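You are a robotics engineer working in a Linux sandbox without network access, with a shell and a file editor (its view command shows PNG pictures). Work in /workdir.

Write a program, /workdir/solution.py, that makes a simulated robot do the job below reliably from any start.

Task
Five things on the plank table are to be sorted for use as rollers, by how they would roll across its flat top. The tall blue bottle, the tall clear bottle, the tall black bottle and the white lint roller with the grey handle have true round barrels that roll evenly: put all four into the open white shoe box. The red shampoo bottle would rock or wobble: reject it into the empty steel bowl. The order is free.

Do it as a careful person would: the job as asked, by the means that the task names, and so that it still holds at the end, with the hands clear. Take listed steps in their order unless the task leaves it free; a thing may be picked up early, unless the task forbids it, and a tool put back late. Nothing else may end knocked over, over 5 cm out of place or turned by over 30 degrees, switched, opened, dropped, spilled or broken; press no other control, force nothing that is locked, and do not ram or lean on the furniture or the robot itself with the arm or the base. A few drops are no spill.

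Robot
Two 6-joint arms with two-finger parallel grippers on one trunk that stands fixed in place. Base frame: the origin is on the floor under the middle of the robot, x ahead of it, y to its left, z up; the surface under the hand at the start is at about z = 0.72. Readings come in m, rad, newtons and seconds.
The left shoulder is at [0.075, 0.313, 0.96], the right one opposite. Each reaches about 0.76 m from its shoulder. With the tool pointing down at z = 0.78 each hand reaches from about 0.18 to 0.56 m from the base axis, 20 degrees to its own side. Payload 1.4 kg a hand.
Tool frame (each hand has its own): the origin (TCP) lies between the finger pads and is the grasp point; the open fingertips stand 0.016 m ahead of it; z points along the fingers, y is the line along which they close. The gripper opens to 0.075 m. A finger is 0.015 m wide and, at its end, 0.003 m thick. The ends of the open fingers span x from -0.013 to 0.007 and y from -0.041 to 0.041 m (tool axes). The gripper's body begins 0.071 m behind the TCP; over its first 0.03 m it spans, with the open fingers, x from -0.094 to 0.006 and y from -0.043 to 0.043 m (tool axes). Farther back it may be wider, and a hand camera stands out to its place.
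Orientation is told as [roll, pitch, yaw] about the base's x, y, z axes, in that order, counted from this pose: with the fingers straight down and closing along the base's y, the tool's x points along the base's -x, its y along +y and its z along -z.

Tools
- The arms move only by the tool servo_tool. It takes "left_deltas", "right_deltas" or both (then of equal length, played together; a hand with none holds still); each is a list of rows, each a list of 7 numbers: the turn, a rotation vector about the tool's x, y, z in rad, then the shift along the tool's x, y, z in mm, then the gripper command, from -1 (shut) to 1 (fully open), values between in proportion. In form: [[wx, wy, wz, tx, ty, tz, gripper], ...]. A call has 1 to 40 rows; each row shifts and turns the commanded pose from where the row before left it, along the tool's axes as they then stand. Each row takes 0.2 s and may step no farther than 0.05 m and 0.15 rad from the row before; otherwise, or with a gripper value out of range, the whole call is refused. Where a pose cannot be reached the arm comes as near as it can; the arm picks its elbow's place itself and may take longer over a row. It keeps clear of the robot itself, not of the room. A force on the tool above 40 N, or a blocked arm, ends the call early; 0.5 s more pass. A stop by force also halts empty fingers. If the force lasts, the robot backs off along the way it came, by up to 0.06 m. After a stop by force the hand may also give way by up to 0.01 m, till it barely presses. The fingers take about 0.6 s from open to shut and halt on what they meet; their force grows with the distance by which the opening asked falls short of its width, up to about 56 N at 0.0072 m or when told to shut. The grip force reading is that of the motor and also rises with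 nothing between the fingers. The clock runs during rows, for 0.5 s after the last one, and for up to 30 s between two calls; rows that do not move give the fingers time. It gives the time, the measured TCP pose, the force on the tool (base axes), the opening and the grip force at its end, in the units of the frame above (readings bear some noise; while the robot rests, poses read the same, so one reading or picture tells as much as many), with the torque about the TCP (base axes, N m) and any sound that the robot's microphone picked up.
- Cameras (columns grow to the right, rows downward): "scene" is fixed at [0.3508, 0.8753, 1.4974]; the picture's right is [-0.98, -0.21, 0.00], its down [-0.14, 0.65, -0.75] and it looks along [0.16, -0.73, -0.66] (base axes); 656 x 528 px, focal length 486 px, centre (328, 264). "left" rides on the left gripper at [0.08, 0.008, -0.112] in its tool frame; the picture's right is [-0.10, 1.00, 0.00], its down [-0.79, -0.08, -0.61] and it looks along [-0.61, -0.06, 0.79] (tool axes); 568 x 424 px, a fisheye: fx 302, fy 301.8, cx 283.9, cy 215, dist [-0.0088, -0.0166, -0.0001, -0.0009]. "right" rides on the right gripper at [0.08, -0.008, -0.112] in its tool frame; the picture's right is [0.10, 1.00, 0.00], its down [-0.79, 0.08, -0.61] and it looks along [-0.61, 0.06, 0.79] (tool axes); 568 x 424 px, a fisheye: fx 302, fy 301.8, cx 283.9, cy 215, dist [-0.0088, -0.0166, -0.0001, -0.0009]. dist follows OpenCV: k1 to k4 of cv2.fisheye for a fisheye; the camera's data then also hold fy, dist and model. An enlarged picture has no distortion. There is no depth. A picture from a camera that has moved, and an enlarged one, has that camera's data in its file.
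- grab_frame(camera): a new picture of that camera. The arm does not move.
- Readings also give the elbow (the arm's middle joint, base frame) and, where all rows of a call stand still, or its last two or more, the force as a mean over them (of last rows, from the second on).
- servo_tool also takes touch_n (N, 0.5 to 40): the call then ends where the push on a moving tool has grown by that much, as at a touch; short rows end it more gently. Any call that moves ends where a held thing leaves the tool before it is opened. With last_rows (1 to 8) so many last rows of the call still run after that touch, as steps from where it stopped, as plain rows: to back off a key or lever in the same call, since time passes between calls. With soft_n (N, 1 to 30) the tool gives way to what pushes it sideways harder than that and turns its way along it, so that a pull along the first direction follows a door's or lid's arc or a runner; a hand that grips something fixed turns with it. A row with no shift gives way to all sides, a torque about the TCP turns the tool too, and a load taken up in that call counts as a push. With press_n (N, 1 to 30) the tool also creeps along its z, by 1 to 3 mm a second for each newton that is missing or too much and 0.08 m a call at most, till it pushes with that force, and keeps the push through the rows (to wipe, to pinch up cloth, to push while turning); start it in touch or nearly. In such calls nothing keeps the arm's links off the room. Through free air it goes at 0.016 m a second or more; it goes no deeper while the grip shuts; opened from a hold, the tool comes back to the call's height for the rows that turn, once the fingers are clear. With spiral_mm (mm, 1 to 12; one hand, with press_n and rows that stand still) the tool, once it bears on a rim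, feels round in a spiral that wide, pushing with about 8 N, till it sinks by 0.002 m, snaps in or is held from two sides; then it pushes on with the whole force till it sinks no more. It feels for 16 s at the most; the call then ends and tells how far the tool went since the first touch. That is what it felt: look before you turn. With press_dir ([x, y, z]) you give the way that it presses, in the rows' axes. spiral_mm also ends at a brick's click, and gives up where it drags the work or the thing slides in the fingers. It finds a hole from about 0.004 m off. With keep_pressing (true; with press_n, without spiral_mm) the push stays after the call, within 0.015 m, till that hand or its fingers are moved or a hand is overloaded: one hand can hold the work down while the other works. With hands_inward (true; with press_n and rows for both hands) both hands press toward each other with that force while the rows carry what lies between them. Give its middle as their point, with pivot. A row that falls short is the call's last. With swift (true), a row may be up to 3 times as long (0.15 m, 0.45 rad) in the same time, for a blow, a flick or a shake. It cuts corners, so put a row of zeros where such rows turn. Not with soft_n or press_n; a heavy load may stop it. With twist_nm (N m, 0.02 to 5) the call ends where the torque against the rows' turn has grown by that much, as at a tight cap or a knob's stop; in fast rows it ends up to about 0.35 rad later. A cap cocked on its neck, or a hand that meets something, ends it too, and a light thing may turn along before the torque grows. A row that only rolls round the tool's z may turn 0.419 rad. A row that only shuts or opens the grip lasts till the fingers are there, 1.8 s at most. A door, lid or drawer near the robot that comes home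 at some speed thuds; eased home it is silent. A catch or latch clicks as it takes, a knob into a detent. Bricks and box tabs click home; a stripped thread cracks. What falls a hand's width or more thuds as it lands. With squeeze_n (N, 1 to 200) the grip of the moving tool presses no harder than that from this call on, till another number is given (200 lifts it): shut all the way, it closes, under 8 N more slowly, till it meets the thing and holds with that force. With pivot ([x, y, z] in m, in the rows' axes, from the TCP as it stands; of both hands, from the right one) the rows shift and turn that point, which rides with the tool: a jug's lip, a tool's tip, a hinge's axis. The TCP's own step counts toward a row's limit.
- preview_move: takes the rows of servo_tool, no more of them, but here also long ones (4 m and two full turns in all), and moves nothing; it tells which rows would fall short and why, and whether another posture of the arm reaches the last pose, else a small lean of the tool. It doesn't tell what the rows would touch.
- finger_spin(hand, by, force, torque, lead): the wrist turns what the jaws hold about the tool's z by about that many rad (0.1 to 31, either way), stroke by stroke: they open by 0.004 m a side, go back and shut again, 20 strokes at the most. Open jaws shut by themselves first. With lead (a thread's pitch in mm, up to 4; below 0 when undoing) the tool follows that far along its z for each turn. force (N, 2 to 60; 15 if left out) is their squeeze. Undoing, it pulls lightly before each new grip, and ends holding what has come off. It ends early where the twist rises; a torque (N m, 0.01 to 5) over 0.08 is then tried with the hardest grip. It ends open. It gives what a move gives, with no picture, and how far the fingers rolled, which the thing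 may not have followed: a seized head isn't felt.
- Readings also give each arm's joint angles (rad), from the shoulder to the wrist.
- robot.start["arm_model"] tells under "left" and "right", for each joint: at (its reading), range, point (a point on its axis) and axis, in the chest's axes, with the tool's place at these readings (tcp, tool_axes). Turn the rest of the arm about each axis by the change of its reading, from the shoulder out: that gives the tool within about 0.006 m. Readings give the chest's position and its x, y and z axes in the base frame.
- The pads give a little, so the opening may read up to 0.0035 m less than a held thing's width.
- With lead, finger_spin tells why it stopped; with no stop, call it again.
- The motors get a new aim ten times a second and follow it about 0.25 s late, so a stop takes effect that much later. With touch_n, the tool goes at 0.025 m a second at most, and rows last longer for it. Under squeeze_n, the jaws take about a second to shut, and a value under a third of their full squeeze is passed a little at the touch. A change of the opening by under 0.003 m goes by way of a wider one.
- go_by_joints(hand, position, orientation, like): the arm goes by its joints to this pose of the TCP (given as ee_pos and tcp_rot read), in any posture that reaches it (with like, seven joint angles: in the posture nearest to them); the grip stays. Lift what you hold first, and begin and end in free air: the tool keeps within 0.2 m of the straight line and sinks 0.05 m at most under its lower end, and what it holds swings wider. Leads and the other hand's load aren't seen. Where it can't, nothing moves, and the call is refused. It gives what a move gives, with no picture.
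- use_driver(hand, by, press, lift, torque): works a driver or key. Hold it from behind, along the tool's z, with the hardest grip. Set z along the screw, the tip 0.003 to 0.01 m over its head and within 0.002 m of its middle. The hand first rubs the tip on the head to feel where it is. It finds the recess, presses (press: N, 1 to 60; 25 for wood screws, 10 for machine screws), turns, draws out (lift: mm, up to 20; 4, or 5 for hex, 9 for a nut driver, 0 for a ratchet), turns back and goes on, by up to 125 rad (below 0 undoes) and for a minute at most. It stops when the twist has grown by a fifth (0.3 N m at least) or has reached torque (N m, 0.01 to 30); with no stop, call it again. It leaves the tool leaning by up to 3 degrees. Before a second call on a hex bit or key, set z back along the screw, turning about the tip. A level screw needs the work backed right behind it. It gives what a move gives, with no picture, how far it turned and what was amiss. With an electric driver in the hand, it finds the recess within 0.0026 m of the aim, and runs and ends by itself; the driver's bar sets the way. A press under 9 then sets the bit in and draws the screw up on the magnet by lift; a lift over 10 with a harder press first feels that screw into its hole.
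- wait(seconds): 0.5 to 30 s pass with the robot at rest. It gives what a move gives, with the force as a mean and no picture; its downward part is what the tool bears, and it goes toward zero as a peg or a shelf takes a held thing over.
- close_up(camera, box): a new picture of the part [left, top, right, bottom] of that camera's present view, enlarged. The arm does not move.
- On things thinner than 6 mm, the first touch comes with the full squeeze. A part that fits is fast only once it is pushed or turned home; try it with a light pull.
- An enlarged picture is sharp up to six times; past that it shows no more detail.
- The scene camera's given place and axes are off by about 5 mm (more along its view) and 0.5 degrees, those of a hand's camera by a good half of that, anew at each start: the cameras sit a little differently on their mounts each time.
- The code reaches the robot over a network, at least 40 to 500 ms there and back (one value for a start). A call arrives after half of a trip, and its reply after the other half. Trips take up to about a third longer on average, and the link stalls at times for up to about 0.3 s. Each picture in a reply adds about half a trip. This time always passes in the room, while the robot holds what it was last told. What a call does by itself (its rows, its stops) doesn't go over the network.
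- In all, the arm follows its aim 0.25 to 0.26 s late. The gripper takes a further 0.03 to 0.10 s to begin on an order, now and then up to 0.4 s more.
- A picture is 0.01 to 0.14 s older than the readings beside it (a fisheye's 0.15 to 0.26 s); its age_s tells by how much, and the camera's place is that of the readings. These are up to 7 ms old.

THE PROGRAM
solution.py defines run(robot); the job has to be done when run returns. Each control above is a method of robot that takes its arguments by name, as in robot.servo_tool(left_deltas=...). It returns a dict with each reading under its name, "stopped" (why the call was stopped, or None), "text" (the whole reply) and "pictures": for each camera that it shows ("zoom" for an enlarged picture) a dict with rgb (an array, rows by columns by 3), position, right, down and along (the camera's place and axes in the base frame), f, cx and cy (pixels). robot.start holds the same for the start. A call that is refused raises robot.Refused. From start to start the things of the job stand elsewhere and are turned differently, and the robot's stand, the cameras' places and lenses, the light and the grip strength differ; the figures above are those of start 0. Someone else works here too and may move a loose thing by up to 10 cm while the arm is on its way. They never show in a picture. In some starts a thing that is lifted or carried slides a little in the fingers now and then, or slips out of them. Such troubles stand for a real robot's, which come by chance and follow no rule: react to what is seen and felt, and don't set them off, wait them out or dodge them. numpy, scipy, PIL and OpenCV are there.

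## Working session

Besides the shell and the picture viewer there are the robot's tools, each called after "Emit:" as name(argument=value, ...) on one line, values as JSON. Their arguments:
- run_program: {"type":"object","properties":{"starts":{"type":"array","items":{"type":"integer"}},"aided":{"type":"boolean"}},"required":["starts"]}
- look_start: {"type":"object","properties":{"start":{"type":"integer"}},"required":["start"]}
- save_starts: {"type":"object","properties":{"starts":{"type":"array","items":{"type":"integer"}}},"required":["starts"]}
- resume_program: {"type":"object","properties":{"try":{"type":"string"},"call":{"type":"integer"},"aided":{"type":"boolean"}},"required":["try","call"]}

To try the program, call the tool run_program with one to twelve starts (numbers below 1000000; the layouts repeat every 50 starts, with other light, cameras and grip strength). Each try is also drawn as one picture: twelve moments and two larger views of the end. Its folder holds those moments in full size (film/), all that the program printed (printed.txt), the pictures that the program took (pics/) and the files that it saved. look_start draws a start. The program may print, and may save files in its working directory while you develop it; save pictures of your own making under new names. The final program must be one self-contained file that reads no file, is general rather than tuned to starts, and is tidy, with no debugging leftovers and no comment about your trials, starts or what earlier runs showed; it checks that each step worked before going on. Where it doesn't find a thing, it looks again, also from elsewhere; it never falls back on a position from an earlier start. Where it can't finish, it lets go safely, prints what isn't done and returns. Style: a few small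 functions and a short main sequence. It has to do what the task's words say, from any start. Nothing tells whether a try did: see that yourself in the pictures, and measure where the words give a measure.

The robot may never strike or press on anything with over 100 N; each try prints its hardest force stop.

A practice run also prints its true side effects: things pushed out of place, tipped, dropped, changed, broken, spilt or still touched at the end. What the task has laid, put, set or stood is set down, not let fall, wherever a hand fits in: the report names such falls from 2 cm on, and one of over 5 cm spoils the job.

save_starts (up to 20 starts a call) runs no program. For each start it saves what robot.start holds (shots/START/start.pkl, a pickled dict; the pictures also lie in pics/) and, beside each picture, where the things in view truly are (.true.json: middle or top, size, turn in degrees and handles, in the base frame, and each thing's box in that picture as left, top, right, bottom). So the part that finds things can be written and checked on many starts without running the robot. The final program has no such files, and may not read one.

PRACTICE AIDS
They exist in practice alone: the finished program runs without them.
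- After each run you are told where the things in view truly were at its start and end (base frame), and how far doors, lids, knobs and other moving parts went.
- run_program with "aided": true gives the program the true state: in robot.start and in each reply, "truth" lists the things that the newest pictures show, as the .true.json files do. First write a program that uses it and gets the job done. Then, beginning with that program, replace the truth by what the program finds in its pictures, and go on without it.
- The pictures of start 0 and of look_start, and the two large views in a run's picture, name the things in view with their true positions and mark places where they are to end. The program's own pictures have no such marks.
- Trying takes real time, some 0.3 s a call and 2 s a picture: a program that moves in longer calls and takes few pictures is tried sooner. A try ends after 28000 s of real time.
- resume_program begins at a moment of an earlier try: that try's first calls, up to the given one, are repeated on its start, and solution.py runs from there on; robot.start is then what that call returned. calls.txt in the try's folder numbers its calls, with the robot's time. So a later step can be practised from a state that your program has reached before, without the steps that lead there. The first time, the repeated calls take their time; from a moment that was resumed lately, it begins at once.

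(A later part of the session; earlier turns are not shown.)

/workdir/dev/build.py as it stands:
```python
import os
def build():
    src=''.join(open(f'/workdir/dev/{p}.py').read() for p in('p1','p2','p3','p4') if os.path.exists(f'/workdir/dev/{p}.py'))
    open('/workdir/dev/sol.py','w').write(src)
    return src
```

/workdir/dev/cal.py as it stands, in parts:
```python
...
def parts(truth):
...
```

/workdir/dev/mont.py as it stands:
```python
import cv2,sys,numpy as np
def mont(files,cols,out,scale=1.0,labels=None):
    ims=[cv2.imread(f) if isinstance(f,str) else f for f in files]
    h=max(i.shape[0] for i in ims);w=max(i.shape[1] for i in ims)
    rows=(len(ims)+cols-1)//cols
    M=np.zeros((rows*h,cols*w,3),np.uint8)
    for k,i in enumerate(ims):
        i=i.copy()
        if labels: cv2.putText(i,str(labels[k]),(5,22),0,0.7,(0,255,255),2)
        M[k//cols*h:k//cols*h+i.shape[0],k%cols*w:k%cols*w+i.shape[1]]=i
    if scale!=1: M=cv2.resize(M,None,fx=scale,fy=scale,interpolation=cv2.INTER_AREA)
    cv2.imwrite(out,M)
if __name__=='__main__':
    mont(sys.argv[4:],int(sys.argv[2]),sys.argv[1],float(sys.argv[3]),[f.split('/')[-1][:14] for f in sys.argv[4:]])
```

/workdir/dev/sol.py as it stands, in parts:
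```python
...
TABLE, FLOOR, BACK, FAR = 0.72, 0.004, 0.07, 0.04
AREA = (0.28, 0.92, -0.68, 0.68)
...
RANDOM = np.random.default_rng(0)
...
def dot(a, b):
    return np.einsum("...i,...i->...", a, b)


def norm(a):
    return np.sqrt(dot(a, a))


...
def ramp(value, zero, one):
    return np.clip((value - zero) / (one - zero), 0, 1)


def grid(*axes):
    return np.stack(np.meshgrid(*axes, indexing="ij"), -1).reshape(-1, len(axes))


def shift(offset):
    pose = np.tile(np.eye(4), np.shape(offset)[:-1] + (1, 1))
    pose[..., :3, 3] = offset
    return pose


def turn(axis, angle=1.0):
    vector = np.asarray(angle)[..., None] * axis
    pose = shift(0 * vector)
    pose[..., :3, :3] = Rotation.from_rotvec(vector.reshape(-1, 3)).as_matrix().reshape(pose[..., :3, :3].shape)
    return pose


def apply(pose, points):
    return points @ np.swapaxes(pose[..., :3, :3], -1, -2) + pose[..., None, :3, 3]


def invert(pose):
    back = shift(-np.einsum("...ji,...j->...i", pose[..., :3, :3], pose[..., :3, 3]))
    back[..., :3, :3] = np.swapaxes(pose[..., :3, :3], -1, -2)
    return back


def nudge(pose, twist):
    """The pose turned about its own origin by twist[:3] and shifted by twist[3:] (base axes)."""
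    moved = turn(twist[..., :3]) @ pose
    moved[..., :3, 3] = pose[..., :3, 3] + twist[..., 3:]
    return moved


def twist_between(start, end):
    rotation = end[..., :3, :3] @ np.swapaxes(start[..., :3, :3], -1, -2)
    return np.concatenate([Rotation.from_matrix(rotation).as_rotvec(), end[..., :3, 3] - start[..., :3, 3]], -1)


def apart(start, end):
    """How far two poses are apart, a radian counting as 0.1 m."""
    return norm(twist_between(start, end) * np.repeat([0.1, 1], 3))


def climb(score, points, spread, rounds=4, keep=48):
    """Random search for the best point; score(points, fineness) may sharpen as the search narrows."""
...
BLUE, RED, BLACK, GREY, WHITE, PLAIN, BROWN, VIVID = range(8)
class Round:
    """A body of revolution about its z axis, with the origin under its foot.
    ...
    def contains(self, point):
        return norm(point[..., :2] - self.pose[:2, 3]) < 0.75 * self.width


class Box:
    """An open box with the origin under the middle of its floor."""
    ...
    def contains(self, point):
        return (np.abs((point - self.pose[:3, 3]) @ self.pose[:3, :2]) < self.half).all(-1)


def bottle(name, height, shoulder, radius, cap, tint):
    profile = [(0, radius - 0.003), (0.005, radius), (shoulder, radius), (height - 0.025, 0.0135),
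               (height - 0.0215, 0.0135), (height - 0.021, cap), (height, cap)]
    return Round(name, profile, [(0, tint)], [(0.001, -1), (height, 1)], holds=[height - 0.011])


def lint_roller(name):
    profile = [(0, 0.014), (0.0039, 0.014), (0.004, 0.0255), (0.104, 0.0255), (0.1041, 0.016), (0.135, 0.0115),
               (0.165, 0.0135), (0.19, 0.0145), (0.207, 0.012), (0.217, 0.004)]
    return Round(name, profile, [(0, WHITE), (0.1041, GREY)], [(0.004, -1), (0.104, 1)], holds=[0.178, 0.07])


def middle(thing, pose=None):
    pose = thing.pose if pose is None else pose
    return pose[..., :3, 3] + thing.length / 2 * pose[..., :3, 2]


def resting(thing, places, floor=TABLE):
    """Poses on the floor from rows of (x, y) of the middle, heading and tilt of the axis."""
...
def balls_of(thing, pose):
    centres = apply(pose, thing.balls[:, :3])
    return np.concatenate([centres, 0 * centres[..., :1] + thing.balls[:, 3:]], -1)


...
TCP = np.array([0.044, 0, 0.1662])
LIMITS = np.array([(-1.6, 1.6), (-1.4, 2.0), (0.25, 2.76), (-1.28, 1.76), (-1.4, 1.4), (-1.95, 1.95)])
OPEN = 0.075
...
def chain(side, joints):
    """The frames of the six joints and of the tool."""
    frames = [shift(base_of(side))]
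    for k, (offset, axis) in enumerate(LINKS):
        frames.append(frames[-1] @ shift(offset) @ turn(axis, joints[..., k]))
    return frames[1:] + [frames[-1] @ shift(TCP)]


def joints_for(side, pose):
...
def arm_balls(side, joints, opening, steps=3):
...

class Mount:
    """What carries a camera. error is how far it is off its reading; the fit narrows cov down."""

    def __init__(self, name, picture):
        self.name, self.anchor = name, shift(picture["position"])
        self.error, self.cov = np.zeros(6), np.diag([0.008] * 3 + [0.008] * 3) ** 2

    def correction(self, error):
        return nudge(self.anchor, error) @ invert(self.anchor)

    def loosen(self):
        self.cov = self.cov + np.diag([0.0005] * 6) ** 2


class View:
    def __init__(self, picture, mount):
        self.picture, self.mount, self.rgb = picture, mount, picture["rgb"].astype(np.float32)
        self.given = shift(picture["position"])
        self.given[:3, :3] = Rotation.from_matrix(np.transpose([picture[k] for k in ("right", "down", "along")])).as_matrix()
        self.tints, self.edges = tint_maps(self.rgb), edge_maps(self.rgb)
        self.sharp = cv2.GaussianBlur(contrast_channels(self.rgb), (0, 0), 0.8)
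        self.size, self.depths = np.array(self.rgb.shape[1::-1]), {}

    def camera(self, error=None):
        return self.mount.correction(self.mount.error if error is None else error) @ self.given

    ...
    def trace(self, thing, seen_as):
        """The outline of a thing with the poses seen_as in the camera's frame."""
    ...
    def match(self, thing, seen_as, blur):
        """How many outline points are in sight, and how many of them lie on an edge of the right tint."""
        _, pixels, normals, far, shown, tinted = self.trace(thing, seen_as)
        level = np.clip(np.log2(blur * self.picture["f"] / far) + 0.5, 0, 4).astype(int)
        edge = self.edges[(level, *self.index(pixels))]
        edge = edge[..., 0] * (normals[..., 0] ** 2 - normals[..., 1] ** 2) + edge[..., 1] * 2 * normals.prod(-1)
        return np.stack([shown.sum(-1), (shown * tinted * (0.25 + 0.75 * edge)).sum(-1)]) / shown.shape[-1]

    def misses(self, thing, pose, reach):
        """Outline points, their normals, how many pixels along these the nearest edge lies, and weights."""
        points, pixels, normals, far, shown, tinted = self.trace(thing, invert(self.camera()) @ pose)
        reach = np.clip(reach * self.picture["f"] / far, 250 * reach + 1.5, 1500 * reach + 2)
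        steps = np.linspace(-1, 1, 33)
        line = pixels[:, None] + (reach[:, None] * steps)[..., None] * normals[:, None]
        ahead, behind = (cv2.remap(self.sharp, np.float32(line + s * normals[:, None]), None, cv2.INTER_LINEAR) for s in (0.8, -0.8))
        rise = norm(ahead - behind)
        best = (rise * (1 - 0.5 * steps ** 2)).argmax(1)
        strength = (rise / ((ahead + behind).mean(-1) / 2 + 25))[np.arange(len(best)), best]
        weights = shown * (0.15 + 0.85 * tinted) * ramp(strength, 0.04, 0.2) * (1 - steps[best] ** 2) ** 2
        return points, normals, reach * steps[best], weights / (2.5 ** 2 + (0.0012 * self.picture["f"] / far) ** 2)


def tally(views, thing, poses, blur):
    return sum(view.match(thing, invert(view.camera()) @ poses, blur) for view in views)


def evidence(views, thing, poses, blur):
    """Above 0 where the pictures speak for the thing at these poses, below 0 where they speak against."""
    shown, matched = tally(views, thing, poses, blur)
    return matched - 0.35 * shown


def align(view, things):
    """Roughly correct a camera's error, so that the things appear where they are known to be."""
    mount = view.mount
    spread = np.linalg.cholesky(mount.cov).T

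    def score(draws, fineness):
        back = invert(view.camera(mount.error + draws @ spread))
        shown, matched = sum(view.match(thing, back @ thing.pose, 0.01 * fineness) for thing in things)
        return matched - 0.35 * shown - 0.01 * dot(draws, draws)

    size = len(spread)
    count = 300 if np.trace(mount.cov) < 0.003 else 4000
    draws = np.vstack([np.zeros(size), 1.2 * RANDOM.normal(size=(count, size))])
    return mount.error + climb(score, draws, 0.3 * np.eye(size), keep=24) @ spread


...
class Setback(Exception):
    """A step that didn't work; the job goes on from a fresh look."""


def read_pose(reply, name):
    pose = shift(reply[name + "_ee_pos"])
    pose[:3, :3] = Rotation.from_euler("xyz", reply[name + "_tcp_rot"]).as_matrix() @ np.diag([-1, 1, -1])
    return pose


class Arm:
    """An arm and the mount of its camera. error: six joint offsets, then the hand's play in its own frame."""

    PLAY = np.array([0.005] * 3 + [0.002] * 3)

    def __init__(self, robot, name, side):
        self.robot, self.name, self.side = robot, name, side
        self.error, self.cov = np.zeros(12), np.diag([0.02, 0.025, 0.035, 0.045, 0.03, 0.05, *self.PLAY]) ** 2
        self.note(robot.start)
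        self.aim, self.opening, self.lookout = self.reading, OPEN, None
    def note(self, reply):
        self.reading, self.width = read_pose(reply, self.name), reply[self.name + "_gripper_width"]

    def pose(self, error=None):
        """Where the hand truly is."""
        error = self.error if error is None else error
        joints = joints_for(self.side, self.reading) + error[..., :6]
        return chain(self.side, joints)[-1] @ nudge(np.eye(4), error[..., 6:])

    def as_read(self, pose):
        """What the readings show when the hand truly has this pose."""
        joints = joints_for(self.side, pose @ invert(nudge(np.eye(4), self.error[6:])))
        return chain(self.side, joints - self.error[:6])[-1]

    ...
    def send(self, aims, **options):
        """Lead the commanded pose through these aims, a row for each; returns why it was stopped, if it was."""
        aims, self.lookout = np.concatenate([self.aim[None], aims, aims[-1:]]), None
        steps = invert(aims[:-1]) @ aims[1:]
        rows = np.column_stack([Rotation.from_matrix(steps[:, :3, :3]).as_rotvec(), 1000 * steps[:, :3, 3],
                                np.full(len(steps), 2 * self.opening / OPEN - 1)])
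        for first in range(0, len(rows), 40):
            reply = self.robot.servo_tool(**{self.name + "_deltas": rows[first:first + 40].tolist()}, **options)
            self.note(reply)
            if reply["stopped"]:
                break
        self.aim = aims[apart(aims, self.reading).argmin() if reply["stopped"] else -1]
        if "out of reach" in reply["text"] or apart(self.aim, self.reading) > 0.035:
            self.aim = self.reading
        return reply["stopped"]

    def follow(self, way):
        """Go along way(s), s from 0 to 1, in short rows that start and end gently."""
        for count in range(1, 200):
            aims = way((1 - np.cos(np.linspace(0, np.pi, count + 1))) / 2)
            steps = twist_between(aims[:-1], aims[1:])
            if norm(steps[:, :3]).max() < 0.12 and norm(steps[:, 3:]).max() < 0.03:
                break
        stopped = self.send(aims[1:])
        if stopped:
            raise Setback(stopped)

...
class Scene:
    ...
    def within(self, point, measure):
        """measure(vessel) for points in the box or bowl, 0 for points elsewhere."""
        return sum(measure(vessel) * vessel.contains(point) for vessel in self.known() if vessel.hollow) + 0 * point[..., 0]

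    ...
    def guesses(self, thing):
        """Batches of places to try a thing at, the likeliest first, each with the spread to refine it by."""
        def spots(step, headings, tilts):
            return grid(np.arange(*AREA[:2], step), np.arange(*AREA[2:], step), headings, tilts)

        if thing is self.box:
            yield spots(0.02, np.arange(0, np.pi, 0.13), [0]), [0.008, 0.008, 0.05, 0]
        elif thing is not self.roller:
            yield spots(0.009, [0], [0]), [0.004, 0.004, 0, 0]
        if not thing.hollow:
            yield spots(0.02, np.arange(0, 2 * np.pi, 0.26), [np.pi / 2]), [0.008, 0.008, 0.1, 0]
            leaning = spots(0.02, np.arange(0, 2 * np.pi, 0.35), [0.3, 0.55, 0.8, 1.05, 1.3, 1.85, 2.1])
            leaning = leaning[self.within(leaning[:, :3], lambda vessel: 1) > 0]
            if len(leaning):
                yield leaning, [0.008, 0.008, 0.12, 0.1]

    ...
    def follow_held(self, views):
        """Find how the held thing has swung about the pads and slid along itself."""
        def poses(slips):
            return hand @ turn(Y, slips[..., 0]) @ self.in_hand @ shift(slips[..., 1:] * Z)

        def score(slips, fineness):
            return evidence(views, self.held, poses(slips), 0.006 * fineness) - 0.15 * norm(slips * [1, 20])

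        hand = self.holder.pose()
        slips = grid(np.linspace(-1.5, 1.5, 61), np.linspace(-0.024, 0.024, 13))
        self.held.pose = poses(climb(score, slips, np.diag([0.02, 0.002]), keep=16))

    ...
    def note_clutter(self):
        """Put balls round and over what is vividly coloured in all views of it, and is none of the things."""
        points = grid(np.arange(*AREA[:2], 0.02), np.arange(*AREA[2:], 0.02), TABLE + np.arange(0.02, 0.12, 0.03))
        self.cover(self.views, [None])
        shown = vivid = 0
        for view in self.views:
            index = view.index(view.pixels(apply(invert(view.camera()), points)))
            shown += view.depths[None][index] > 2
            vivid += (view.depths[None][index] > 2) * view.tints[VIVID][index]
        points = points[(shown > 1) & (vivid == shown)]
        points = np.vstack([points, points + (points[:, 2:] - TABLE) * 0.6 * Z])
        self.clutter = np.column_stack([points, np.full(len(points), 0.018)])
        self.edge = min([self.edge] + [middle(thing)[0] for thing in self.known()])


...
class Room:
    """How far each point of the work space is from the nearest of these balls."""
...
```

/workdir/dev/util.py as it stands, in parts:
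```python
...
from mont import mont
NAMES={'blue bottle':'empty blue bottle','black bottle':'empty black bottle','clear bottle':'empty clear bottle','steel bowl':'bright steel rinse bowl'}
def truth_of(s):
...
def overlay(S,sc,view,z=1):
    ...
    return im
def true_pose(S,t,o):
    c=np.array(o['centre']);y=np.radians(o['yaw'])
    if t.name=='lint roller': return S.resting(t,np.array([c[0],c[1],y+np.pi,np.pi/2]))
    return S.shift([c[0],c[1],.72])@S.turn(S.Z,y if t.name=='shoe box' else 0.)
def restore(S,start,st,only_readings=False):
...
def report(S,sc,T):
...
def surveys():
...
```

```bash
cd /workdir/dev; cat t7.py t12.py; cat ../runs/007_start2/dev.txt | cut -c1-220 | head -30
```

```text
from util import *
from build import build;build()
import sol as S
ims=[]
for s in eval(sys.argv[1]):
    d=pickle.load(open(f'/workdir/shots/{s}/start.pkl','rb'));T=truth_of(s);t0=time.time()
    sc=S.Scene(Fake(d));V=[S.View(d['pictures'][m.name],m) for m in sc.mounts]
    V=V[::-1]
    sc.take_in(V)
    out=[]
    for t in sc.things:
        o=T.get(NAMES.get(t.name,t.name))
        if t.pose is None: out.append(t.name[:3]+'      ---      ');continue
        sh,m=sum(v.match(t,S.invert(v.camera())@t.pose,.003) for v in V)
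        e=(S.middle(t)-o['centre'])*1000 if o else [0,0]
        out.append('%s %3d %3d %.1f/%2d'%(t.name[:3],e[0],e[1],sh,100*m/max(sh,1e-6)))
    print('%2d'%s,'%2ds'%(time.time()-t0),'|'.join(out),flush=True)
    if len(ims)<9 and len(sys.argv)>2: ims+=[overlay(S,sc,v) for v in V]
if ims: mont(ims,3,'/workdir/dev/m1.png',.9)
from util import *
from build import build;build()
import sol as S
res={};ims=[];cams={}
for s,start,data,T in surveys():
    for n,d in enumerate(data):
        sc=restore(S,start,d['before'],True)
        for t in sc.things: t.pose=true_pose(S,t,T[NAMES.get(t.name,t.name)])
        V=[S.View(d['pics'][m.name],m) for m in sc.mounts];sc.views=V
        prior={m:m.error.copy() for m in sc.mounts}
        for k in range(2):
            sc.cover(V,sc.things)
            for v in V:
                if k==0: v.mount.error=S.align(v,sc.things)
            S.fit(V,{t:np.full(6,1e-5) for t in sc.things},prior)
        cams[s,n]=[m.error.copy() for m in sc.mounts]
        if n==0:
            print(s,'scene err',(sc.mounts[0].error*1000).round(0),report(S,sc,T))
            ims+=[overlay(S,sc,V[1],2)[:620,100:1036],overlay(S,sc,V[2],2)[:620,100:1036]]
        for v in V[1:]:
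            for t in sc.things:
                pts,nrm,miss,w=v.misses(t,t.pose,.003)
                _,px,_,far,sh,ti=v.trace(t,S.invert(v.camera())@t.pose)
                inner=t.outline((S.invert(t.pose)@v.camera())[:3,3])[2]
                sg=np.sign(S.dot(px-v.pixels(S.apply(S.invert(v.camera())@t.pose,inner)),nrm))
                res.setdefault(t.name,[]).append([miss*sg*far/302*1000,w,sh,ti*sh])
pickle.dump(cams,open('cams.pkl','wb'))
for t in sc.things:
    r=np.array(res[t.name]);m=(r[:,0]*r[:,1]).sum(0)/(r[:,1].sum(0)+1e-9);ti=r[:,3].sum(0)/(r[:,2].sum(0)+1e-9)
    if t is sc.box: print(t.name,m.round(1)[r[:,2].mean(0)>.2],(ti*10).astype(int)[r[:,2].mean(0)>.2]);continue
    key=[(round(h*1000),int(e)) for h,e in zip(t.marks[0],t.marks[3])]
    print(t.name,' '.join('%d%s:%.1f(%d)'%(k[0],'se'[abs(k[1])],np.mean([m[i] for i in range(len(key)) if key[i]==k]),10*np.mean([ti[i] for i in range(len(key)) if key[i]==k])) for k in dict.fromkeys(key)))
mont(ims[:4],2,'m1.png',1)
  6.4 L00 survey 8s blu 15,12,1 2.4/87|red 28,15,1 1.7/87|ste 34,18,0 3.0/92|sho 24,6,0 1.4/61|bla 24,12,1 1.8/70|lin 18,13,0 2.3/68|cle 19,11,1 2.3/82
  6.4 MOVE red shampoo bottle right merit 14 h 0.137 gamma 25 
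 21.1 L01 take 2s blu 10,11,1 1.5/93|red 20,14,1 1.4/69|ste 29,18,0 1.9/93|sho 17,9,0 1.6/67|bla 14,14,1 1.8/65|lin 13,11,0 2.0/66|cle 13,11,1 1.5/80
 26.3 L02 take 1s blu 7,10,1 1.5/94|red 10,10,1 1.3/77|ste 25,16,0 1.8/96|sho 14,12,0 1.5/75|bla 12,12,1 1.7/62|lin 11,10,0 2.0/66|cle 11,10,1 1.3/87
 33.1 L03 put 1s blu 7,9,1 1.5/91|red 13,10,2 1.2/78|ste 23,14,0 1.8/93|sho 13,11,0 1.5/77|bla 11,12,1 1.7/75|lin 11,9,0 1.8/69|cle 9,9,1 1.3/86
 40.7 L04 put 1s blu 6,9,1 1.5/92|red 20,-4,4 2.0/44|ste 20,14,0 1.7/83|sho 11,10,0 1.1/79|bla 10,10,1 1.2/74|lin 10,9,0 1.8/71|cle 8,9,1 1.3/84
 50.2 L05 set_do 1s blu 6,8,1 1.5/92|red 19,-3,-4 1.7/46|ste 21,5,0 2.1/65|sho 11,9,0 1.1/79|bla 10,9,1 1.2/72|lin 10,8,0 1.8/68|cle 8,8,1 1.3/83
 53.8 RELEASE red shampoo bottle at [ 592. -387.  721.] goal [ 602. -394.  724.] w 0.0272
 61.9 L06 survey 5s blu 7,9,1 2.4/91|red 26,8,3 2.5/60|ste 22,10,0 2.6/90|sho 12,11,0 1.5/78|bla 14,8,1 1.8/66|lin 10,8,0 2.1/73|cle 10,8,1 2.3/81
 61.9 MOVE clear bottle left merit 21 h 0.187 gamma 10 
 73.0 L07 take 1s blu 3,9,1 1.8/85|red 22,8,1 2.2/64|ste 19,9,0 2.6/88|sho 9,10,0 1.2/83|bla 10,7,1 1.8/67|lin 11,9,0 0.9/58|cle 7,7,1 2.1/76
 79.0 L08 take 1s blu 2,9,1 1.1/83|red 20,8,0 2.2/64|ste 18,9,0 2.6/87|sho 8,9,0 1.2/77|bla 10,7,1 1.5/64|lin 10,8,0 0.9/57|cle 7,7,1 1.7/78
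 83.4 L09 put 1s blu 5,8,1 1.0/87|red 20,7,0 2.3/64|ste 18,9,0 2.6/88|sho 9,9,0 1.1/84|bla 10,6,1 1.6/64|lin 9,8,0 1.0/61|cle 8,6,1 1.7/76
 91.8 L10 put 1s blu 6,7,1 1.5/85|red 21,7,0 1.8/61|ste 18,8,0 1.9/93|sho 10,9,0 1.1/82|bla 13,8,1 0.9/57|lin 9,8,0 1.2/61|cle 19,8,1 1.3/77
103.6 L11 set_do 1s blu 4,8,1 1.4/86|red 19,7,0 1.9/59|ste 16,8,0 2.3/88|sho 7,9,0 1.2/83|bla 7,5,1 1.2/58|lin 8,8,0 1.2/62|cle 15,8,1 0.9/65
107.6 L12 set_do 1s blu 4,8,1 1.4/84|red 18,7,0 1.9/57|ste 15,9,0 2.3/87|sho 7,10,0 1.2/84|bla 7,5,1 1.2/57|lin 8,8,0 1.2/63|cle 11,9,2 0.9/70
111.3 L13 set_do 1s blu 4,9,1 1.3/85|red 18,7,0 1.9/58|ste 15,9,0 2.3/88|sho 6,10,0 1.2/83|bla 7,5,1 1.2/54|lin 8,9,0 1.2/63|cle 11,10,2 0.9/70
116.1 SETBACK the clear bottle doesn't come down
116.1 L14 put 1s blu 4,8,1 1.5/85|red 19,8,0 1.7/59|ste 16,9,0 1.8/92|sho 7,10,0 1.0/84|bla 11,8,1 0.9/56|lin 7,9,0 1.2/61|cle 12,9,2 1.2/85
119.1 L15 put 1s blu 4,8,1 1.5/85|red 20,7,0 1.9/60|ste 16,9,0 1.9/92|sho 8,10,0 1.1/84|bla 13,9,1 0.9/57|lin 8,9,0 1.2/60|cle 12,8,2 1.2/82
131.1 L16 set_do 2s blu 3,9,1 1.3/86|red 18,8,0 1.9/57|ste 14,9,0 2.3/88|sho 6,10,0 1.1/84|bla 6,5,1 1.2/59|lin 7,9,0 1.3/60|cle 9,10,2 0.9/68
134.9 L17 set_do 1s blu 3,9,1 1.3/86|red 17,8,0 1.9/57|ste 14,9,0 2.3/89|sho 6,10,0 1.1/84|bla 6,5,1 1.2/57|lin 6,9,0 1.3/59|cle 8,10,3 0.9/71
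139.5 RELEASE clear bottle at [658.  37. 727.] goal [673.  32. 724.] w 0.0304
149.0 L18 survey 2s blu 5,8,1 2.5/89|red 18,7,0 2.3/58|ste 16,9,0 2.6/91|sho 9,10,0 1.5/83|bla 10,7,1 1.9/65|lin 9,8,0 2.2/70|cle 12,8,1 0.9/79
149.0 MOVE black bottle left merit 17 h 0.207 gamma 25 
156.2 L19 take 1s blu 4,8,1 1.1/88|red 16,6,0 2.3/62|ste 15,7,0 2.6/90|sho 7,8,0 1.2/85|bla 8,5,1 1.6/66|lin 8,8,0 1.3/59|cle 6,7,1 1.1/70
161.4 L20 take 1s blu 4,7,1 1.0/86|red 16,6,0 2.3/61|ste 15,7,0 2.6/89|sho 7,8,0 1.1/86|bla 8,5,1 1.4/69|lin 8,8,0 1.3/59|cle 8,7,1 1.1/77
167.9 L21 put 1s blu 4,7,1 1.3/85|red 17,6,0 2.3/60|ste 16,7,0 2.6/88|sho 7,8,0 1.1/80|bla 8,5,0 1.3/74|lin 7,8,0 1.3/59|cle 7,7,1 1.1/68
178.0 L22 put 1s blu 5,8,1 1.5/86|red 17,6,0 1.6/57|ste 15,8,0 1.8/93|sho 8,9,0 1.1/84|bla 12,9,0 1.3/75|lin 9,8,0 1.3/60|cle 7,7,1 0.6/87
182.1 L23 set_do 1s blu 5,8,1 1.5/86|red 17,7,0 1.6/57|ste 15,9,0 1.8/92|sho 8,10,0 1.1/81|bla 6,8,0 1.4/78|lin 9,9,0 1.3/60|cle 6,9,1 0.8/85
```

```bash
cd /workdir/dev; mkdir -p old1; cp p?.py wrap.py util.py old1/
python3 - <<'E'
import re
s=open('p1.py').read()
a=s.index('class Mount:');b=s.index('class View:')
s=s[:a]+'''class Mount:
    """What carries the scene camera. error is how far it is off its given place."""

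    SPREAD, DRIFT, KEEP = np.array([0.006] * 3 + [0.004] * 3), np.full(6, 0.0003), np.ones(6)

    def __init__(self, name, picture):
        self.name, self.anchor, self.error = name, shift(picture["position"]), np.zeros(6)

    def correction(self, error):
        return nudge(self.anchor, error) @ invert(self.anchor)


'''+s[b:]
s=s.replace('''    def misses(self, thing, pose, reach):''','''    def misses(self, thing, seen_as, reach):''').replace("self.trace(thing, invert(self.camera()) @ pose)","self.trace(thing, seen_as)")
s=s[:s.index('def align(')]+'''def align(view, things, cov):
    """Roughly, the change in a camera's error that makes the things appear where they are known to be."""
    def score(draws, fineness):
        back = invert(view.camera(view.mount.error + draws @ spread))
        shown, matched = sum(view.match(thing, back @ thing.pose, 0.01 * fineness) for thing in things)
        return matched - 0.35 * shown - 0.01 * dot(draws, draws)

    spread = np.linalg.cholesky(cov).T
    count = 600 if np.trace(cov) < 0.003 else 6000
    draws = np.vstack([np.zeros(len(cov)), 1.3 * RANDOM.normal(size=(count, len(cov)))])
    return climb(score, draws, 0.3 * np.eye(len(cov)), keep=24) @ spread
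'''
s=s.replace("(0.25, 2.76)","(0.38, 2.76)")
open('p1.py','w').write(s)
E
cat > p2.py <<'E'


# ---------------------------------------------------------------- moving

class Setback(Exception):
    """A step that didn't work; the job goes on from a fresh look."""


def read_pose(reply, name):
    pose = shift(reply[name + "_ee_pos"])
    pose[:3, :3] = Rotation.from_euler("xyz", reply[name + "_tcp_rot"]).as_matrix() @ np.diag([-1, 1, -1])
    return pose


class Arm:
    """An arm and the mount of its camera. error: six joint offsets, then the hand's play in its own frame."""

    PLAY = [0.006] * 3 + [0.002] * 3
    SPREAD = np.array([0.02, 0.025, 0.035, 0.045, 0.03, 0.05] + PLAY)
    DRIFT, KEEP = np.array([0.001] * 6 + PLAY), np.repeat([1, 0], 6)

    def __init__(self, robot, name, side):
        self.robot, self.name, self.side, self.error = robot, name, side, np.zeros(12)
        self.note(robot.start)
        self.aim, self.opening, self.lookout = self.reading, OPEN, None

    def note(self, reply):
        self.reading, self.width = read_pose(reply, self.name), reply[self.name + "_gripper_width"]

    def pose(self, error=None):
        """Where the hand truly is."""
        error = self.error if error is None else error
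        joints = joints_for(self.side, self.reading) + error[..., :6]
        return chain(self.side, joints)[-1] @ nudge(np.eye(4), error[..., 6:])

    def as_read(self, pose):
        """What the readings show when the hand truly has this pose."""
        joints = joints_for(self.side, pose @ invert(nudge(np.eye(4), self.error[6:])))
        return chain(self.side, joints - self.error[:6])[-1]

    def correction(self, error):
        return self.pose(error) @ invert(self.reading)

    def balls(self, steps):
        return arm_balls(self.side, joints_for(self.side, self.pose()), self.width, steps)

    def send(self, aims, **options):
        """Lead the commanded pose through these aims, a row for each; returns why it was stopped, if it was."""
        aims, self.lookout = np.concatenate([self.aim[None], aims, aims[-1:]]), None
        steps = invert(aims[:-1]) @ aims[1:]
        rows = np.column_stack([Rotation.from_matrix(steps[:, :3, :3]).as_rotvec(), 1000 * steps[:, :3, 3],
                                np.full(len(steps), 2 * self.opening / OPEN - 1)])
        for first in range(0, len(rows), 40):
            reply = self.robot.servo_tool(**{self.name + "_deltas": rows[first:first + 40].tolist()}, **options)
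            self.note(reply)
            if reply["stopped"]:
                break
        self.aim = aims[apart(aims, self.reading).argmin() if reply["stopped"] else -1]
        if "out of reach" in reply["text"] or "now the measured" in reply["text"] or apart(self.aim, self.reading) > 0.045:
            self.aim = self.reading
        return reply["stopped"]

    def follow(self, way, **options):
        """Go along way(s), s from 0 to 1, in short rows that start and end gently."""
        for count in range(3, 200):
            aims = way((1 - np.cos(np.linspace(0, np.pi, count + 1))) / 2)
            steps = twist_between(aims[:-1], aims[1:])
            if norm(steps[:, :3]).max() < 0.12 and norm(steps[:, 3:]).max() < (0.005 if options else 0.03):
                break
        stopped = self.send(aims[1:], **options)
        if stopped and not options:
            raise Setback(stopped)
        return stopped

    def glide(self, aim, **options):
        start, twist = self.aim, twist_between(self.aim, aim)
        return self.follow(lambda s: nudge(start, s[:, None] * twist), **options)

    def lag(self):
        """How far the soft joints rest off the command. It holds for as long as the arm moves the same way."""
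        return twist_between(self.aim, self.reading)

    def head_for(self, pose, lag, **options):
        return self.glide(nudge(self.as_read(pose), -lag), **options)

    def grip(self, opening):
        self.opening = opening
        self.send(self.aim[None])


# ---------------------------------------------------------------- keeping track

class Scene:
    """Where the things and the hands are. cov is the joint uncertainty of all mounts' errors and all poses."""

    def __init__(self, robot):
        self.robot = robot
        self.arms = [Arm(robot, "left", 1), Arm(robot, "right", -1)]
        self.mounts = [Mount("scene", robot.start["pictures"]["scene"])] + self.arms
        self.box = Box("shoe box", (0.311, 0.191, 0.116))
        self.bowl = Round("steel bowl", [(0, 0.058), (0.05, 0.088), (0.054, 0.097), (0.056, 0.097)], [(0, WHITE)],
                          [(0.0545, 1), (0.0545, -1)], hollow=True)
        self.shampoo = bottle("red shampoo bottle", 0.151, 0.101, 0.034, 0.015, RED)
        self.roller = lint_roller("lint roller")
        clear = bottle("clear bottle", 0.201, 0.132, 0.0297, 0.016, GREY)
        black = bottle("black bottle", 0.221, 0.145, 0.0297, 0.016, BLACK)
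        blue = bottle("blue bottle", 0.241, 0.157, 0.0297, 0.016, BLUE)
        self.jobs = [self.shampoo, clear, black, blue, self.roller]
        self.things = [blue, self.shampoo, self.bowl, self.box, black, self.roller, clear]
        self.held = self.holder = self.in_hand = None
        self.clutter, self.edge, self.last_seen = np.zeros((0, 4)), AREA[1], {}
        spreads = [mount.SPREAD for mount in self.mounts] + [np.ones(6)] * len(self.things)
        ends = np.cumsum([len(spread) for spread in spreads])
        self.parts = dict(zip(self.mounts + self.things, map(slice, [0, *ends], ends)))
        self.cov, self.moved = np.diag(np.concatenate(spreads)) ** 2, np.zeros(ends[-1])

    def known(self, but=None):
        return [thing for thing in self.things if thing.pose is not None and thing is not but]

    def vessel(self, thing):
        return self.bowl if thing is self.shampoo else self.box

    def within(self, point, measure):
        """measure(vessel) for points in the box or bowl, 0 for points elsewhere."""
        return sum(measure(vessel) * vessel.contains(point) for vessel in self.known() if vessel.hollow) + 0 * point[..., 0]

    def room(self, arm, thing):
        others = [balls_of(other, other.pose) for other in self.known(but=thing)]
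        return Room(np.vstack([self.clutter, *others, *(other.balls(2) for other in self.arms if other is not arm)]))

    def cover(self, views, things):
        arms = [arm.balls(6) for arm in self.arms]
        for thing in things:
            balls = np.vstack(arms + [balls_of(other, other.pose) for other in self.known(but=thing)])
            for view in views:
                view.cover(thing, balls)

    def loosen(self, owner, keep, spread):
        """Keep so much of what is known about a mount or a thing, and add this uncertainty."""
        part = self.parts[owner]
        self.cov[part] *= np.reshape(keep, (-1, 1))
        self.cov[:, part] *= keep
        self.cov[part, part] += np.diag(spread) ** 2
        self.moved[part] *= keep

    def play(self, thing):
        """How a thing may turn and shift between two looks: one that stands or lies stays on its floor."""
        if thing is self.held or 0.05 < abs(thing.pose[2, 2]) < 0.999:
            return np.array([0.03] * 3 + [0.002] * 3)
        return np.array([1e-5, 1e-5, 0.015, 0.002, 0.002, 1e-5])

    def place(self, thing, pose):
        """Begin to track a thing anew from this pose."""
        thing.pose = pose
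        if thing is self.held:
            self.in_hand = invert(self.holder.pose()) @ pose
        self.loosen(thing, 0, self.play(thing) * (1.5 if thing is self.held else 10))

    def pose_after(self, thing, steps):
        step = steps[..., self.parts[thing]]
        if thing is self.held:
            return self.holder.pose(self.holder.error + steps[..., self.parts[self.holder]]) @ nudge(self.in_hand, step)
        return nudge(thing.pose, step)

    def correct(self, step):
        self.moved += step
        for thing in self.known():
            thing.pose = self.pose_after(thing, step)
        for mount in self.mounts:
            mount.error = mount.error + step[self.parts[mount]]
        if self.held:
            self.in_hand = invert(self.holder.pose()) @ self.held.pose

    def fit(self, views):
        """Draw the outlines onto the edges by moving things and cameras; returns the new uncertainty."""
        self.cover(views, self.known())
        stiffness, trials = np.linalg.inv(self.cov), 1e-3 * np.eye(len(self.cov) + 1, len(self.cov), -1)
        for reach in (0.008, 0.006, 0.004, 0.003, 0.003, 0.002, 0.002):
            normal, pull = stiffness.copy(), -stiffness @ self.moved
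            poses = {thing: self.pose_after(thing, trials) for thing in self.known()}
            for view in views:
                back = invert(view.camera(view.mount.error + trials[:, self.parts[view.mount]]))
                for thing, pose in poses.items():
                    points, normals, misses, weights = view.misses(thing, back[0] @ pose[0], reach)
                    pixels = view.pixels(apply(back @ pose, points))
                    slopes = dot(pixels[1:] - pixels[0], normals) / 1e-3
                    normal += slopes * weights @ slopes.T
                    pull += slopes @ (weights * misses)
            self.correct(np.linalg.solve(normal, pull))
        return np.linalg.inv(normal)

    def line_up(self, views):
        """Find roughly how far each camera is off, going by the things that are known."""
        self.cover(views, self.known())
        stiffness, step = np.linalg.inv(self.cov), np.zeros(len(self.cov))
        for view in views:
            part = self.parts[view.mount]
            step[part] = align(view, self.known(but=self.held), 2 * np.linalg.inv(stiffness[part, part]))
        self.correct(step)

    def guesses(self, thing):
        """Batches of places to try a thing at, the likeliest first, each with the spread to refine it by."""
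        def spots(step, headings, tilts):
            return grid(np.arange(*AREA[:2], step), np.arange(*AREA[2:], step), headings, tilts)

        standing = spots(0.009, [0], [0]), [0.004, 0.004, 0, 0]
        lying = spots(0.02, np.arange(0, 2 * np.pi, 0.26), [np.pi / 2]), [0.008, 0.008, 0.1, 0]
        leaning = spots(0.02, np.arange(0, 2 * np.pi, 0.35), [0.1, 0.3, 0.55, 0.8, 1.05, 1.3, 1.85, 2.1])
        leaning = leaning[self.within(leaning[:, :3], lambda vessel: 1) > 0], [0.008, 0.008, 0.12, 0.1]
        if thing.hollow:
            return [standing if thing is self.bowl else (spots(0.02, np.arange(0, np.pi, 0.13), [0]), [0.008, 0.008, 0.05, 0])]
        return [lying, leaning, standing] if thing is self.roller else [standing, lying, leaning]

    def search(self, views, thing):
        """The best pose for a thing on the table, and the evidence for it; far from where it was takes more."""
        def poses(places):
            return resting(thing, places, TABLE + self.within(places[..., :3], lambda vessel: FLOOR * (not thing.hollow)))

        def score(places, fineness):
            tried = poses(places)
            taken = sum(ramp(norm(middle(thing, tried) - middle(other)), 0.05, 0.03)
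                        for other in self.known(but=thing) if not (thing.hollow or other.hollow))
            far = ramp(norm(places[:, :2] - self.last_seen[thing]), 0.12, 0.4) if thing in self.last_seen else 0.3
            return evidence(views, thing, tried, 0.008 * fineness) - taken - 0.1 * len(views) * far

        found = (-1.0, None)
        for places, spread in self.guesses(thing):
            if len(places) and found[0] < 0.2 * len(views):
                place = climb(score, places, np.diag(spread))[None]
                found = max(found, (score(place, 0.3)[0], poses(place)[0]), key=lambda pair: pair[0])
        return found

    def follow_held(self, views):
        """Find how the held thing has swung about the pads and slid along itself."""
        def poses(slips):
            return hand @ turn(Y, slips[..., 0]) @ self.in_hand @ shift(slips[..., 1:] * Z)

        def score(slips, fineness):
            return evidence(views, self.held, poses(slips), 0.006 * fineness) - 0.15 * norm(slips * [1, 20])

        self.cover(views, [self.held])
        hand, slips = self.holder.pose(), grid(np.linspace(-1.5, 1.5, 61), np.linspace(-0.024, 0.024, 13))
        self.place(self.held, poses(climb(score, slips, np.diag([0.02, 0.002]), keep=16)))

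    def update(self, views, things):
        """Look for those of the things that these views don't show where they were; tells whether any turned up."""
        found = False
        for thing in things:
            self.cover(views, [thing])
            shown, matched = (1, 0.35) if thing.pose is None else tally(views, thing, thing.pose, 0.004)
            if thing is not self.held and matched < 0.45 * shown and shown > 0.3:
                value, pose = self.search(views, thing)
                if value > max(matched - 0.35 * shown, 0) + 0.15:
                    self.place(thing, pose)
                    found = True
                elif matched < 0.2 * shown:
                    thing.pose = None
        return found

    def take_in(self, views):
        for mount in self.mounts:
            mount.error = mount.error * mount.KEEP
            self.loosen(mount, mount.KEEP, mount.DRIFT)
        for thing in self.known():
            self.loosen(thing, 1, self.play(thing))
        if len(self.known()) < 3:
            self.update(views[:1], self.things[:4])
        for _ in range(2):
            if self.known(but=self.held):
                self.line_up(views)
            if self.held:
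                self.follow_held(views)
            self.fit(views)
            if not self.update(views, self.things):
                break
        self.cov, self.views = self.fit(views), views
        self.moved[:] = 0
        self.last_seen.update({thing: middle(thing)[:2] for thing in self.known()})

    def look(self):
        self.take_in([View(self.robot.grab_frame(camera=mount.name)["pictures"][mount.name], mount) for mount in self.mounts])

    def note_clutter(self):
        """Put balls round and over what is vividly coloured in all views of it, and is none of the things."""
        points = grid(np.arange(*AREA[:2], 0.02), np.arange(*AREA[2:], 0.02), TABLE + np.arange(0.02, 0.12, 0.03))
        self.cover(self.views, [None])
        shown = vivid = 0
        for view in self.views:
            index = view.index(view.pixels(apply(invert(view.camera()), points)))
            shown += view.depths[None][index] > 2
            vivid += (view.depths[None][index] > 2) * view.tints[VIVID][index]
        points = points[(shown > 1) & (vivid == shown)]
        points = np.vstack([points, points + (points[:, 2:] - TABLE) * 0.6 * Z])
        self.clutter = np.column_stack([points, np.full(len(points), 0.018)])
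        self.edge = min([self.edge] + [middle(thing)[0] for thing in self.known()])
E
cat > t14.py <<'E'
from util import *
from build import build;build()
import sol as S
k,n=int(sys.argv[1]),int(sys.argv[2])
for s,start,data,T in surveys()[k::n]:
    sc=None
    for i,d in enumerate(data):
        if sc is None: sc=restore(S,start,d['before'],True)
        else:
            for m in sc.arms:
                for key in('reading','width'): setattr(m,key,d['before']['mounts'][m.name][key])
        t0=time.time();sc.take_in([S.View(d['pics'][m.name],m) for m in sc.mounts])
        pv=[sum(v.match(t,S.invert(v.camera())@t.pose,.003) for t in sc.known()) for v in sc.views]
        print('%2d'%s,i,'%2ds'%(time.time()-t0),report(S,sc,T),' '.join('%d'%(100*m/sh) for sh,m in pv),(sc.mounts[0].error*1000).round().astype(int),flush=True)
E
export OMP_NUM_THREADS=1; python3 t14.py 0 2 > o1.txt 2>&1 & sleep 1; python3 t14.py 1 2 > o2.txt 2>&1; wait; cat o1.txt o2.txt; grep -o "[^.]*now the measured[^.]*" <(python3 -c "
import pickle
for c in pickle.load(open('/workdir/runs/007_start2/calls.pkl','rb')): print(c[-1])") | sort | uniq -c
```

```text
 1 0  9s blu 3,-3 2.6/87|red 3,-2 2.5/75|ste 3,-3 2.8/97|sho 2,-3 1.4/81|bla 3,-3 2.5/76|lin 6,0 2.9/76|cle 3,-4 2.2/75 77 85 82 [3 2 1 0 1 2]
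 1 1  1s blu 3,-2 2.5/89|red 3,-1 2.2/72|ste 3,-2 2.5/97|sho 2,-2 1.6/83|bla 3,-2 2.5/75|lin 5,2 2.7/77|cle 2,-2 2.9/81 79 86 81 [3 2 1 0 2 2]
 1 2  1s blu 3,-1 2.5/91|red 3,0 2.1/66|ste 3,-1 2.1/97|sho 1,-1 1.4/88|bla 3,-1 2.5/76|lin 4,3 2.0/86|cle 2,-1 1.6/79 78 88 85 [3 2 3 0 3 2]
15 0  9s blu -9,0 2.0/91|red -8,0 2.0/74|ste -7,0 3.0/95|sho -7,0 1.6/82|bla -7,0 2.0/66|lin -12,3 2.2/68|cle -9,0 2.5/77 78 86 75 [-4  1  0 -1  0  0]
15 1  1s blu -9,-1 2.0/88|red -9,-2 2.2/71|ste -8,-1 2.6/95|sho -8,-2 1.8/81|bla -8,-2 2.6/56|lin -13,0 1.6/72|cle -9,-2 2.2/84 78 86 72 [-5  1  1 -1  0  0]
15 2  1s blu -10,-2 1.9/90|red -10,-2 2.0/74|ste -9,-2 2.1/94|sho -9,-2 1.7/84|bla -9,-3 2.0/62|lin -13,0 1.5/78|cle -10,-3 2.5/85 77 90 79 [-5  1  1 -2  0  0]
19 0  9s blu -8,-1 2.2/92|red -9,-3 1.8/79|ste -9,-3 2.9/93|sho -8,-3 1.4/81|bla -8,-2 2.5/76|lin -6,-6 2.5/69|cle -8,-1 2.0/84 77 87 82 [ 2 -1 -9  0  2  0]
19 1  1s blu -9,0 2.4/92|red -9,0 1.6/77|ste -9,0 2.2/93|sho -8,-1 1.7/79|bla -9,0 2.1/82|lin -8,-4 2.5/72|cle -9,0 2.3/84 77 88 84 [  2  -1 -10   0   2   0]
19 2  1s blu -12,2 2.2/91|red -11,1 2.1/75|ste -9,2 2.2/88|sho -12,2 1.7/85|bla -12,2 2.2/77|lin -12,0 1.8/67|cle -12,2 1.6/91 76 88 81 [  4  -1 -10   0   3   0]
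22 0 13s blu -11,12 2.4/74|red -8,5 2.5/86|ste -6,6 3.0/93|sho -10,9 1.6/75|bla -9,4 2.8/71|lin -12,8 1.5/84|cle -12,5 2.2/81 85 79 79 [-2 -4  1  0  0 -2]
22 1  1s blu -10,5 1.9/91|red -7,2 2.0/86|ste -6,4 2.3/95|sho -9,5 1.8/82|bla -8,2 2.4/72|lin -13,7 0.9/85|cle -10,3 1.9/76 85 85 80 [-3 -4  2  0  0 -2]
22 2  1s blu -9,4 2.2/94|red -7,3 2.1/81|ste -6,3 2.4/91|sho -8,4 1.8/82|bla -8,2 2.6/65|lin -11,6 0.3/98|cle -9,3 1.5/85 83 84 81 [-3 -4  1  0  0 -2]
24 0 10s blu 7,-2 2.6/93|red 8,-1 3.0/84|ste 10,0 2.9/95|sho 7,-2 1.5/82|bla 8,-2 2.2/72|lin 2,-4 2.1/68|cle 7,-2 2.1/79 83 85 81 [4 4 2 3 0 1]
24 1  1s blu 5,-1 2.0/92|red 6,-1 2.3/84|ste 8,0 2.5/96|sho 4,-1 1.6/85|bla 6,-1 2.3/62|lin 0,-3 1.8/67|cle 5,-1 2.2/79 83 81 79 [5 5 2 4 0 1]
24 2  1s blu 3,-1 2.4/94|red 5,0 2.8/76|ste 7,0 2.4/90|sho 2,0 1.6/84|bla 4,0 1.9/78|lin -2,-2 1.7/75|cle 2,0 1.6/84 80 87 84 [5 5 2 4 1 1]
10 0  9s blu 0,0 2.2/91|red 1,0 2.1/81|ste 3,1 2.9/97|sho 0,0 1.7/80|bla 2,0 2.6/71|lin -2,2 2.8/71|cle 1,0 2.6/78 81 85 78 [-1 -2 -2  2  1  0]
 4 0  9s blu -8,-1 2.5/90|red -10,0 2.2/80|ste -10,0 2.8/96|sho -10,-2 1.7/81|bla -9,-1 2.2/73|lin -6,-1 2.2/72|cle -10,-1 2.5/82 78 86 83 [-2 -2 -2  1  1 -1]
11 0 15s blu 12,-3 2.5/93|red 11,-1 3.0/81|ste 11,0 3.0/95|sho 15,-2 1.5/80|bla 11,-3 2.0/69|lin 10,-3 1.9/63|cle 11,-3 1.8/77 79 85 80 [ 4  5  3  2 -1  1]
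11 1  1s blu 3,-2 2.3/91|red 3,-1 2.3/84|ste 4,0 2.5/95|sho 5,-2 1.7/83|bla 2,-2 2.5/59|lin 0,-3 1.5/69|cle 2,-2 2.2/82 80 85 76 [ 5  6  4  2 -1  2]
11 2  1s blu -3,-1 2.5/93|red -2,-1 3.0/76|ste 0,-1 2.4/89|sho -1,-1 1.7/87|bla -3,-1 1.8/78|lin -6,-1 1.5/71|cle -3,-1 1.3/80 78 87 81 [7 6 4 0 0 3]
16 0 11s blu 8,3 2.5/91|red 13,3 2.5/71|ste 17,5 2.6/94|sho 11,2 1.7/79|bla 12,3 3.0/65|lin 10,0 2.2/72|cle 10,3 2.5/83 77 81 79 [ 0  4  6  0 -2  1]
16 1  1s blu 7,0 1.8/91|red 11,0 1.7/66|ste 14,1 2.1/95|sho 9,0 1.9/80|bla 10,0 2.3/69|lin 9,-4 1.2/62|cle 9,-1 1.3/74 77 76 80 [-1  4  8  1 -2  2]
16 2  1s blu 8,-2 2.2/90|red 10,-2 2.4/71|ste 10,-1 2.0/91|sho 8,-2 1.8/81|bla 9,-1 2.5/58|lin 10,-6 1.3/68|cle 8,-2 2.4/86 75 80 78 [-2  4  8  1 -4  3]
21 0 10s blu 0,-4 2.2/92|red 0,-2 2.5/81|ste 0,-1 3.0/94|sho 1,-3 1.6/79|bla 0,-3 2.8/68|lin 5,-5 1.6/77|cle 0,-3 2.3/82 83 85 79 [-1  5  2 -1  1 -1]
21 1  1s blu -2,-4 1.7/88|red -3,-2 2.5/80|ste -3,-2 2.7/91|sho -1,-3 1.8/84|bla -2,-3 2.6/69|lin 1,-6 1.4/73|cle -2,-4 2.0/83 83 80 81 [ 0  7  3 -1  0 -2]
21 2  1s blu -5,-4 1.5/90|red -6,-3 2.4/75|ste -6,-2 2.4/86|sho -5,-3 1.5/85|bla -5,-3 2.2/75|lin -1,-5 0.8/81|cle -5,-3 1.8/84 87 79 83 [ 0  9  4 -3  0 -2]
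23 0 11s blu 5,0 2.7/93|red 5,0 2.6/87|ste 5,0 2.9/97|sho 4,-1 1.3/85|bla 6,0 2.2/71|lin 9,-1 1.3/80|cle 4,0 2.2/77 85 87 83 [ 3  5  1  1 -2  2]
23 1  2s blu 3,0 2.3/93|red 2,0 2.9/82|ste 3,0 2.7/97|sho 3,-1 1.7/83|bla 4,-1 2.8/64|lin 7,-1 1.0/69|cle 2,0 2.2/80 85 81 80 [ 3  6  2  2 -2  2]
23 2  1s blu 3,0 2.6/92|red 2,-1 2.5/83|ste 2,0 2.6/91|sho 2,-2 1.5/86|bla 3,-1 2.1/74|lin 6,-2 1.0/81|cle 1,0 1.6/82 83 89 83 [ 3  6  2  2 -3  2]
25 0 20s blu -66,-4 2.6/61|red -16,6 2.6/52|ste -16,9 2.8/93|sho -19,5 1.6/58|bla -28,21 1.6/54|lin -43,-722 2.3/45|cle -59,-1 2.3/53 67 53 62 [ 0 -3 -2 -1  0 -1]
25 1 11s blu -56,-3 2.0/73|red -7,8 2.5/69|ste -8,10 2.2/95|sho -9,5 1.8/63|bla -5,8 2.2/48|lin -5,-780 2.3/51|cle -48,0 2.3/59 75 64 60 [-1 -4 -2 -1  0 -1]
25 2  9s blu -50,-3 2.5/57|red -1,9 2.2/48|ste -3,11 2.2/93|sho -4,4 1.8/66|bla -19,37 1.6/45|lin -82,-808 1.4/55|cle -43,0 1.4/47 76 49 57 [-3 -5 -3  0 -1 -2]
 2 0 11s blu 7,3 2.4/89|red 11,6 1.8/89|ste 12,8 3.0/95|sho 10,5 1.4/77|bla 10,4 1.8/68|lin 12,3 2.1/73|cle 8,4 2.3/83 81 86 82 [-3  5  3  1  0  1]
      2 stopped in row 5 (right hand): the force on the tool passed its limit at 40 N (the readings are from after the stop); the commanded pose is now the measured one
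```

```bash
cd /workdir/dev; cat > t15.py <<'E'
from util import *
from build import build;build()
import sol as S
for s,start,data,T in surveys():
    if s!=int(sys.argv[1]): continue
    d=data[0];sc=restore(S,start,d['before'],True)
    V=[S.View(d['pics'][m.name],m) for m in sc.mounts];sc.views=V
    sc.update(V[:1],sc.things[:4]);print(report(S,sc,T))
    ims=[overlay(S,sc,v) for v in V]
    sc.line_up(V);print(report(S,sc,T));ims+=[overlay(S,sc,v) for v in V]
    for m in sc.mounts: print((m.error*1000).round())
    print([(c*1000).round() for c in pickle.load(open('cams.pkl','rb'))[s,0]])
    mont(ims,3,'m1.png',1)
E
OMP_NUM_THREADS=1 python3 t15.py 25
```

```text
Traceback (most recent call last):
  File "/workdir/dev/t15.py", line 8, in <module>
    sc.update(V[:1],sc.things[:4]);print(report(S,sc,T))
                                         ~~~~~~^^^^^^^^
  File "/workdir/dev/util.py", line 43, in report
    sh,m=S.tally(sc.views,t,t.pose,.003)
         ~~~~~~~^^^^^^^^^^^^^^^^^^^^^^^^
  File "/workdir/dev/sol.py", line 377, in tally
    return sum(view.match(thing, invert(view.camera()) @ poses, blur) for view in views)
  File "/workdir/dev/sol.py", line 377, in <genexpr>
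    return sum(view.match(thing, invert(view.camera()) @ poses, blur) for view in views)
               ~~~~~~~~~~^^^^^^^^^^^^^^^^^^^^^^^^^^^^^^^^^^^^^^^^^^^^
  File "/workdir/dev/sol.py", line 356, in match
    _, pixels, normals, far, shown, tinted = self.trace(thing, seen_as)
                                             ~~~~~~~~~~^^^^^^^^^^^^^^^^
  File "/workdir/dev/sol.py", line 351, in trace
    shown = exist & (self.depths[thing][self.index(pixels)] > far)
                     ~~~~~~~~~~~^^^^^^^
KeyError: <sol.Round object at 0x7f62c79505f0>
```

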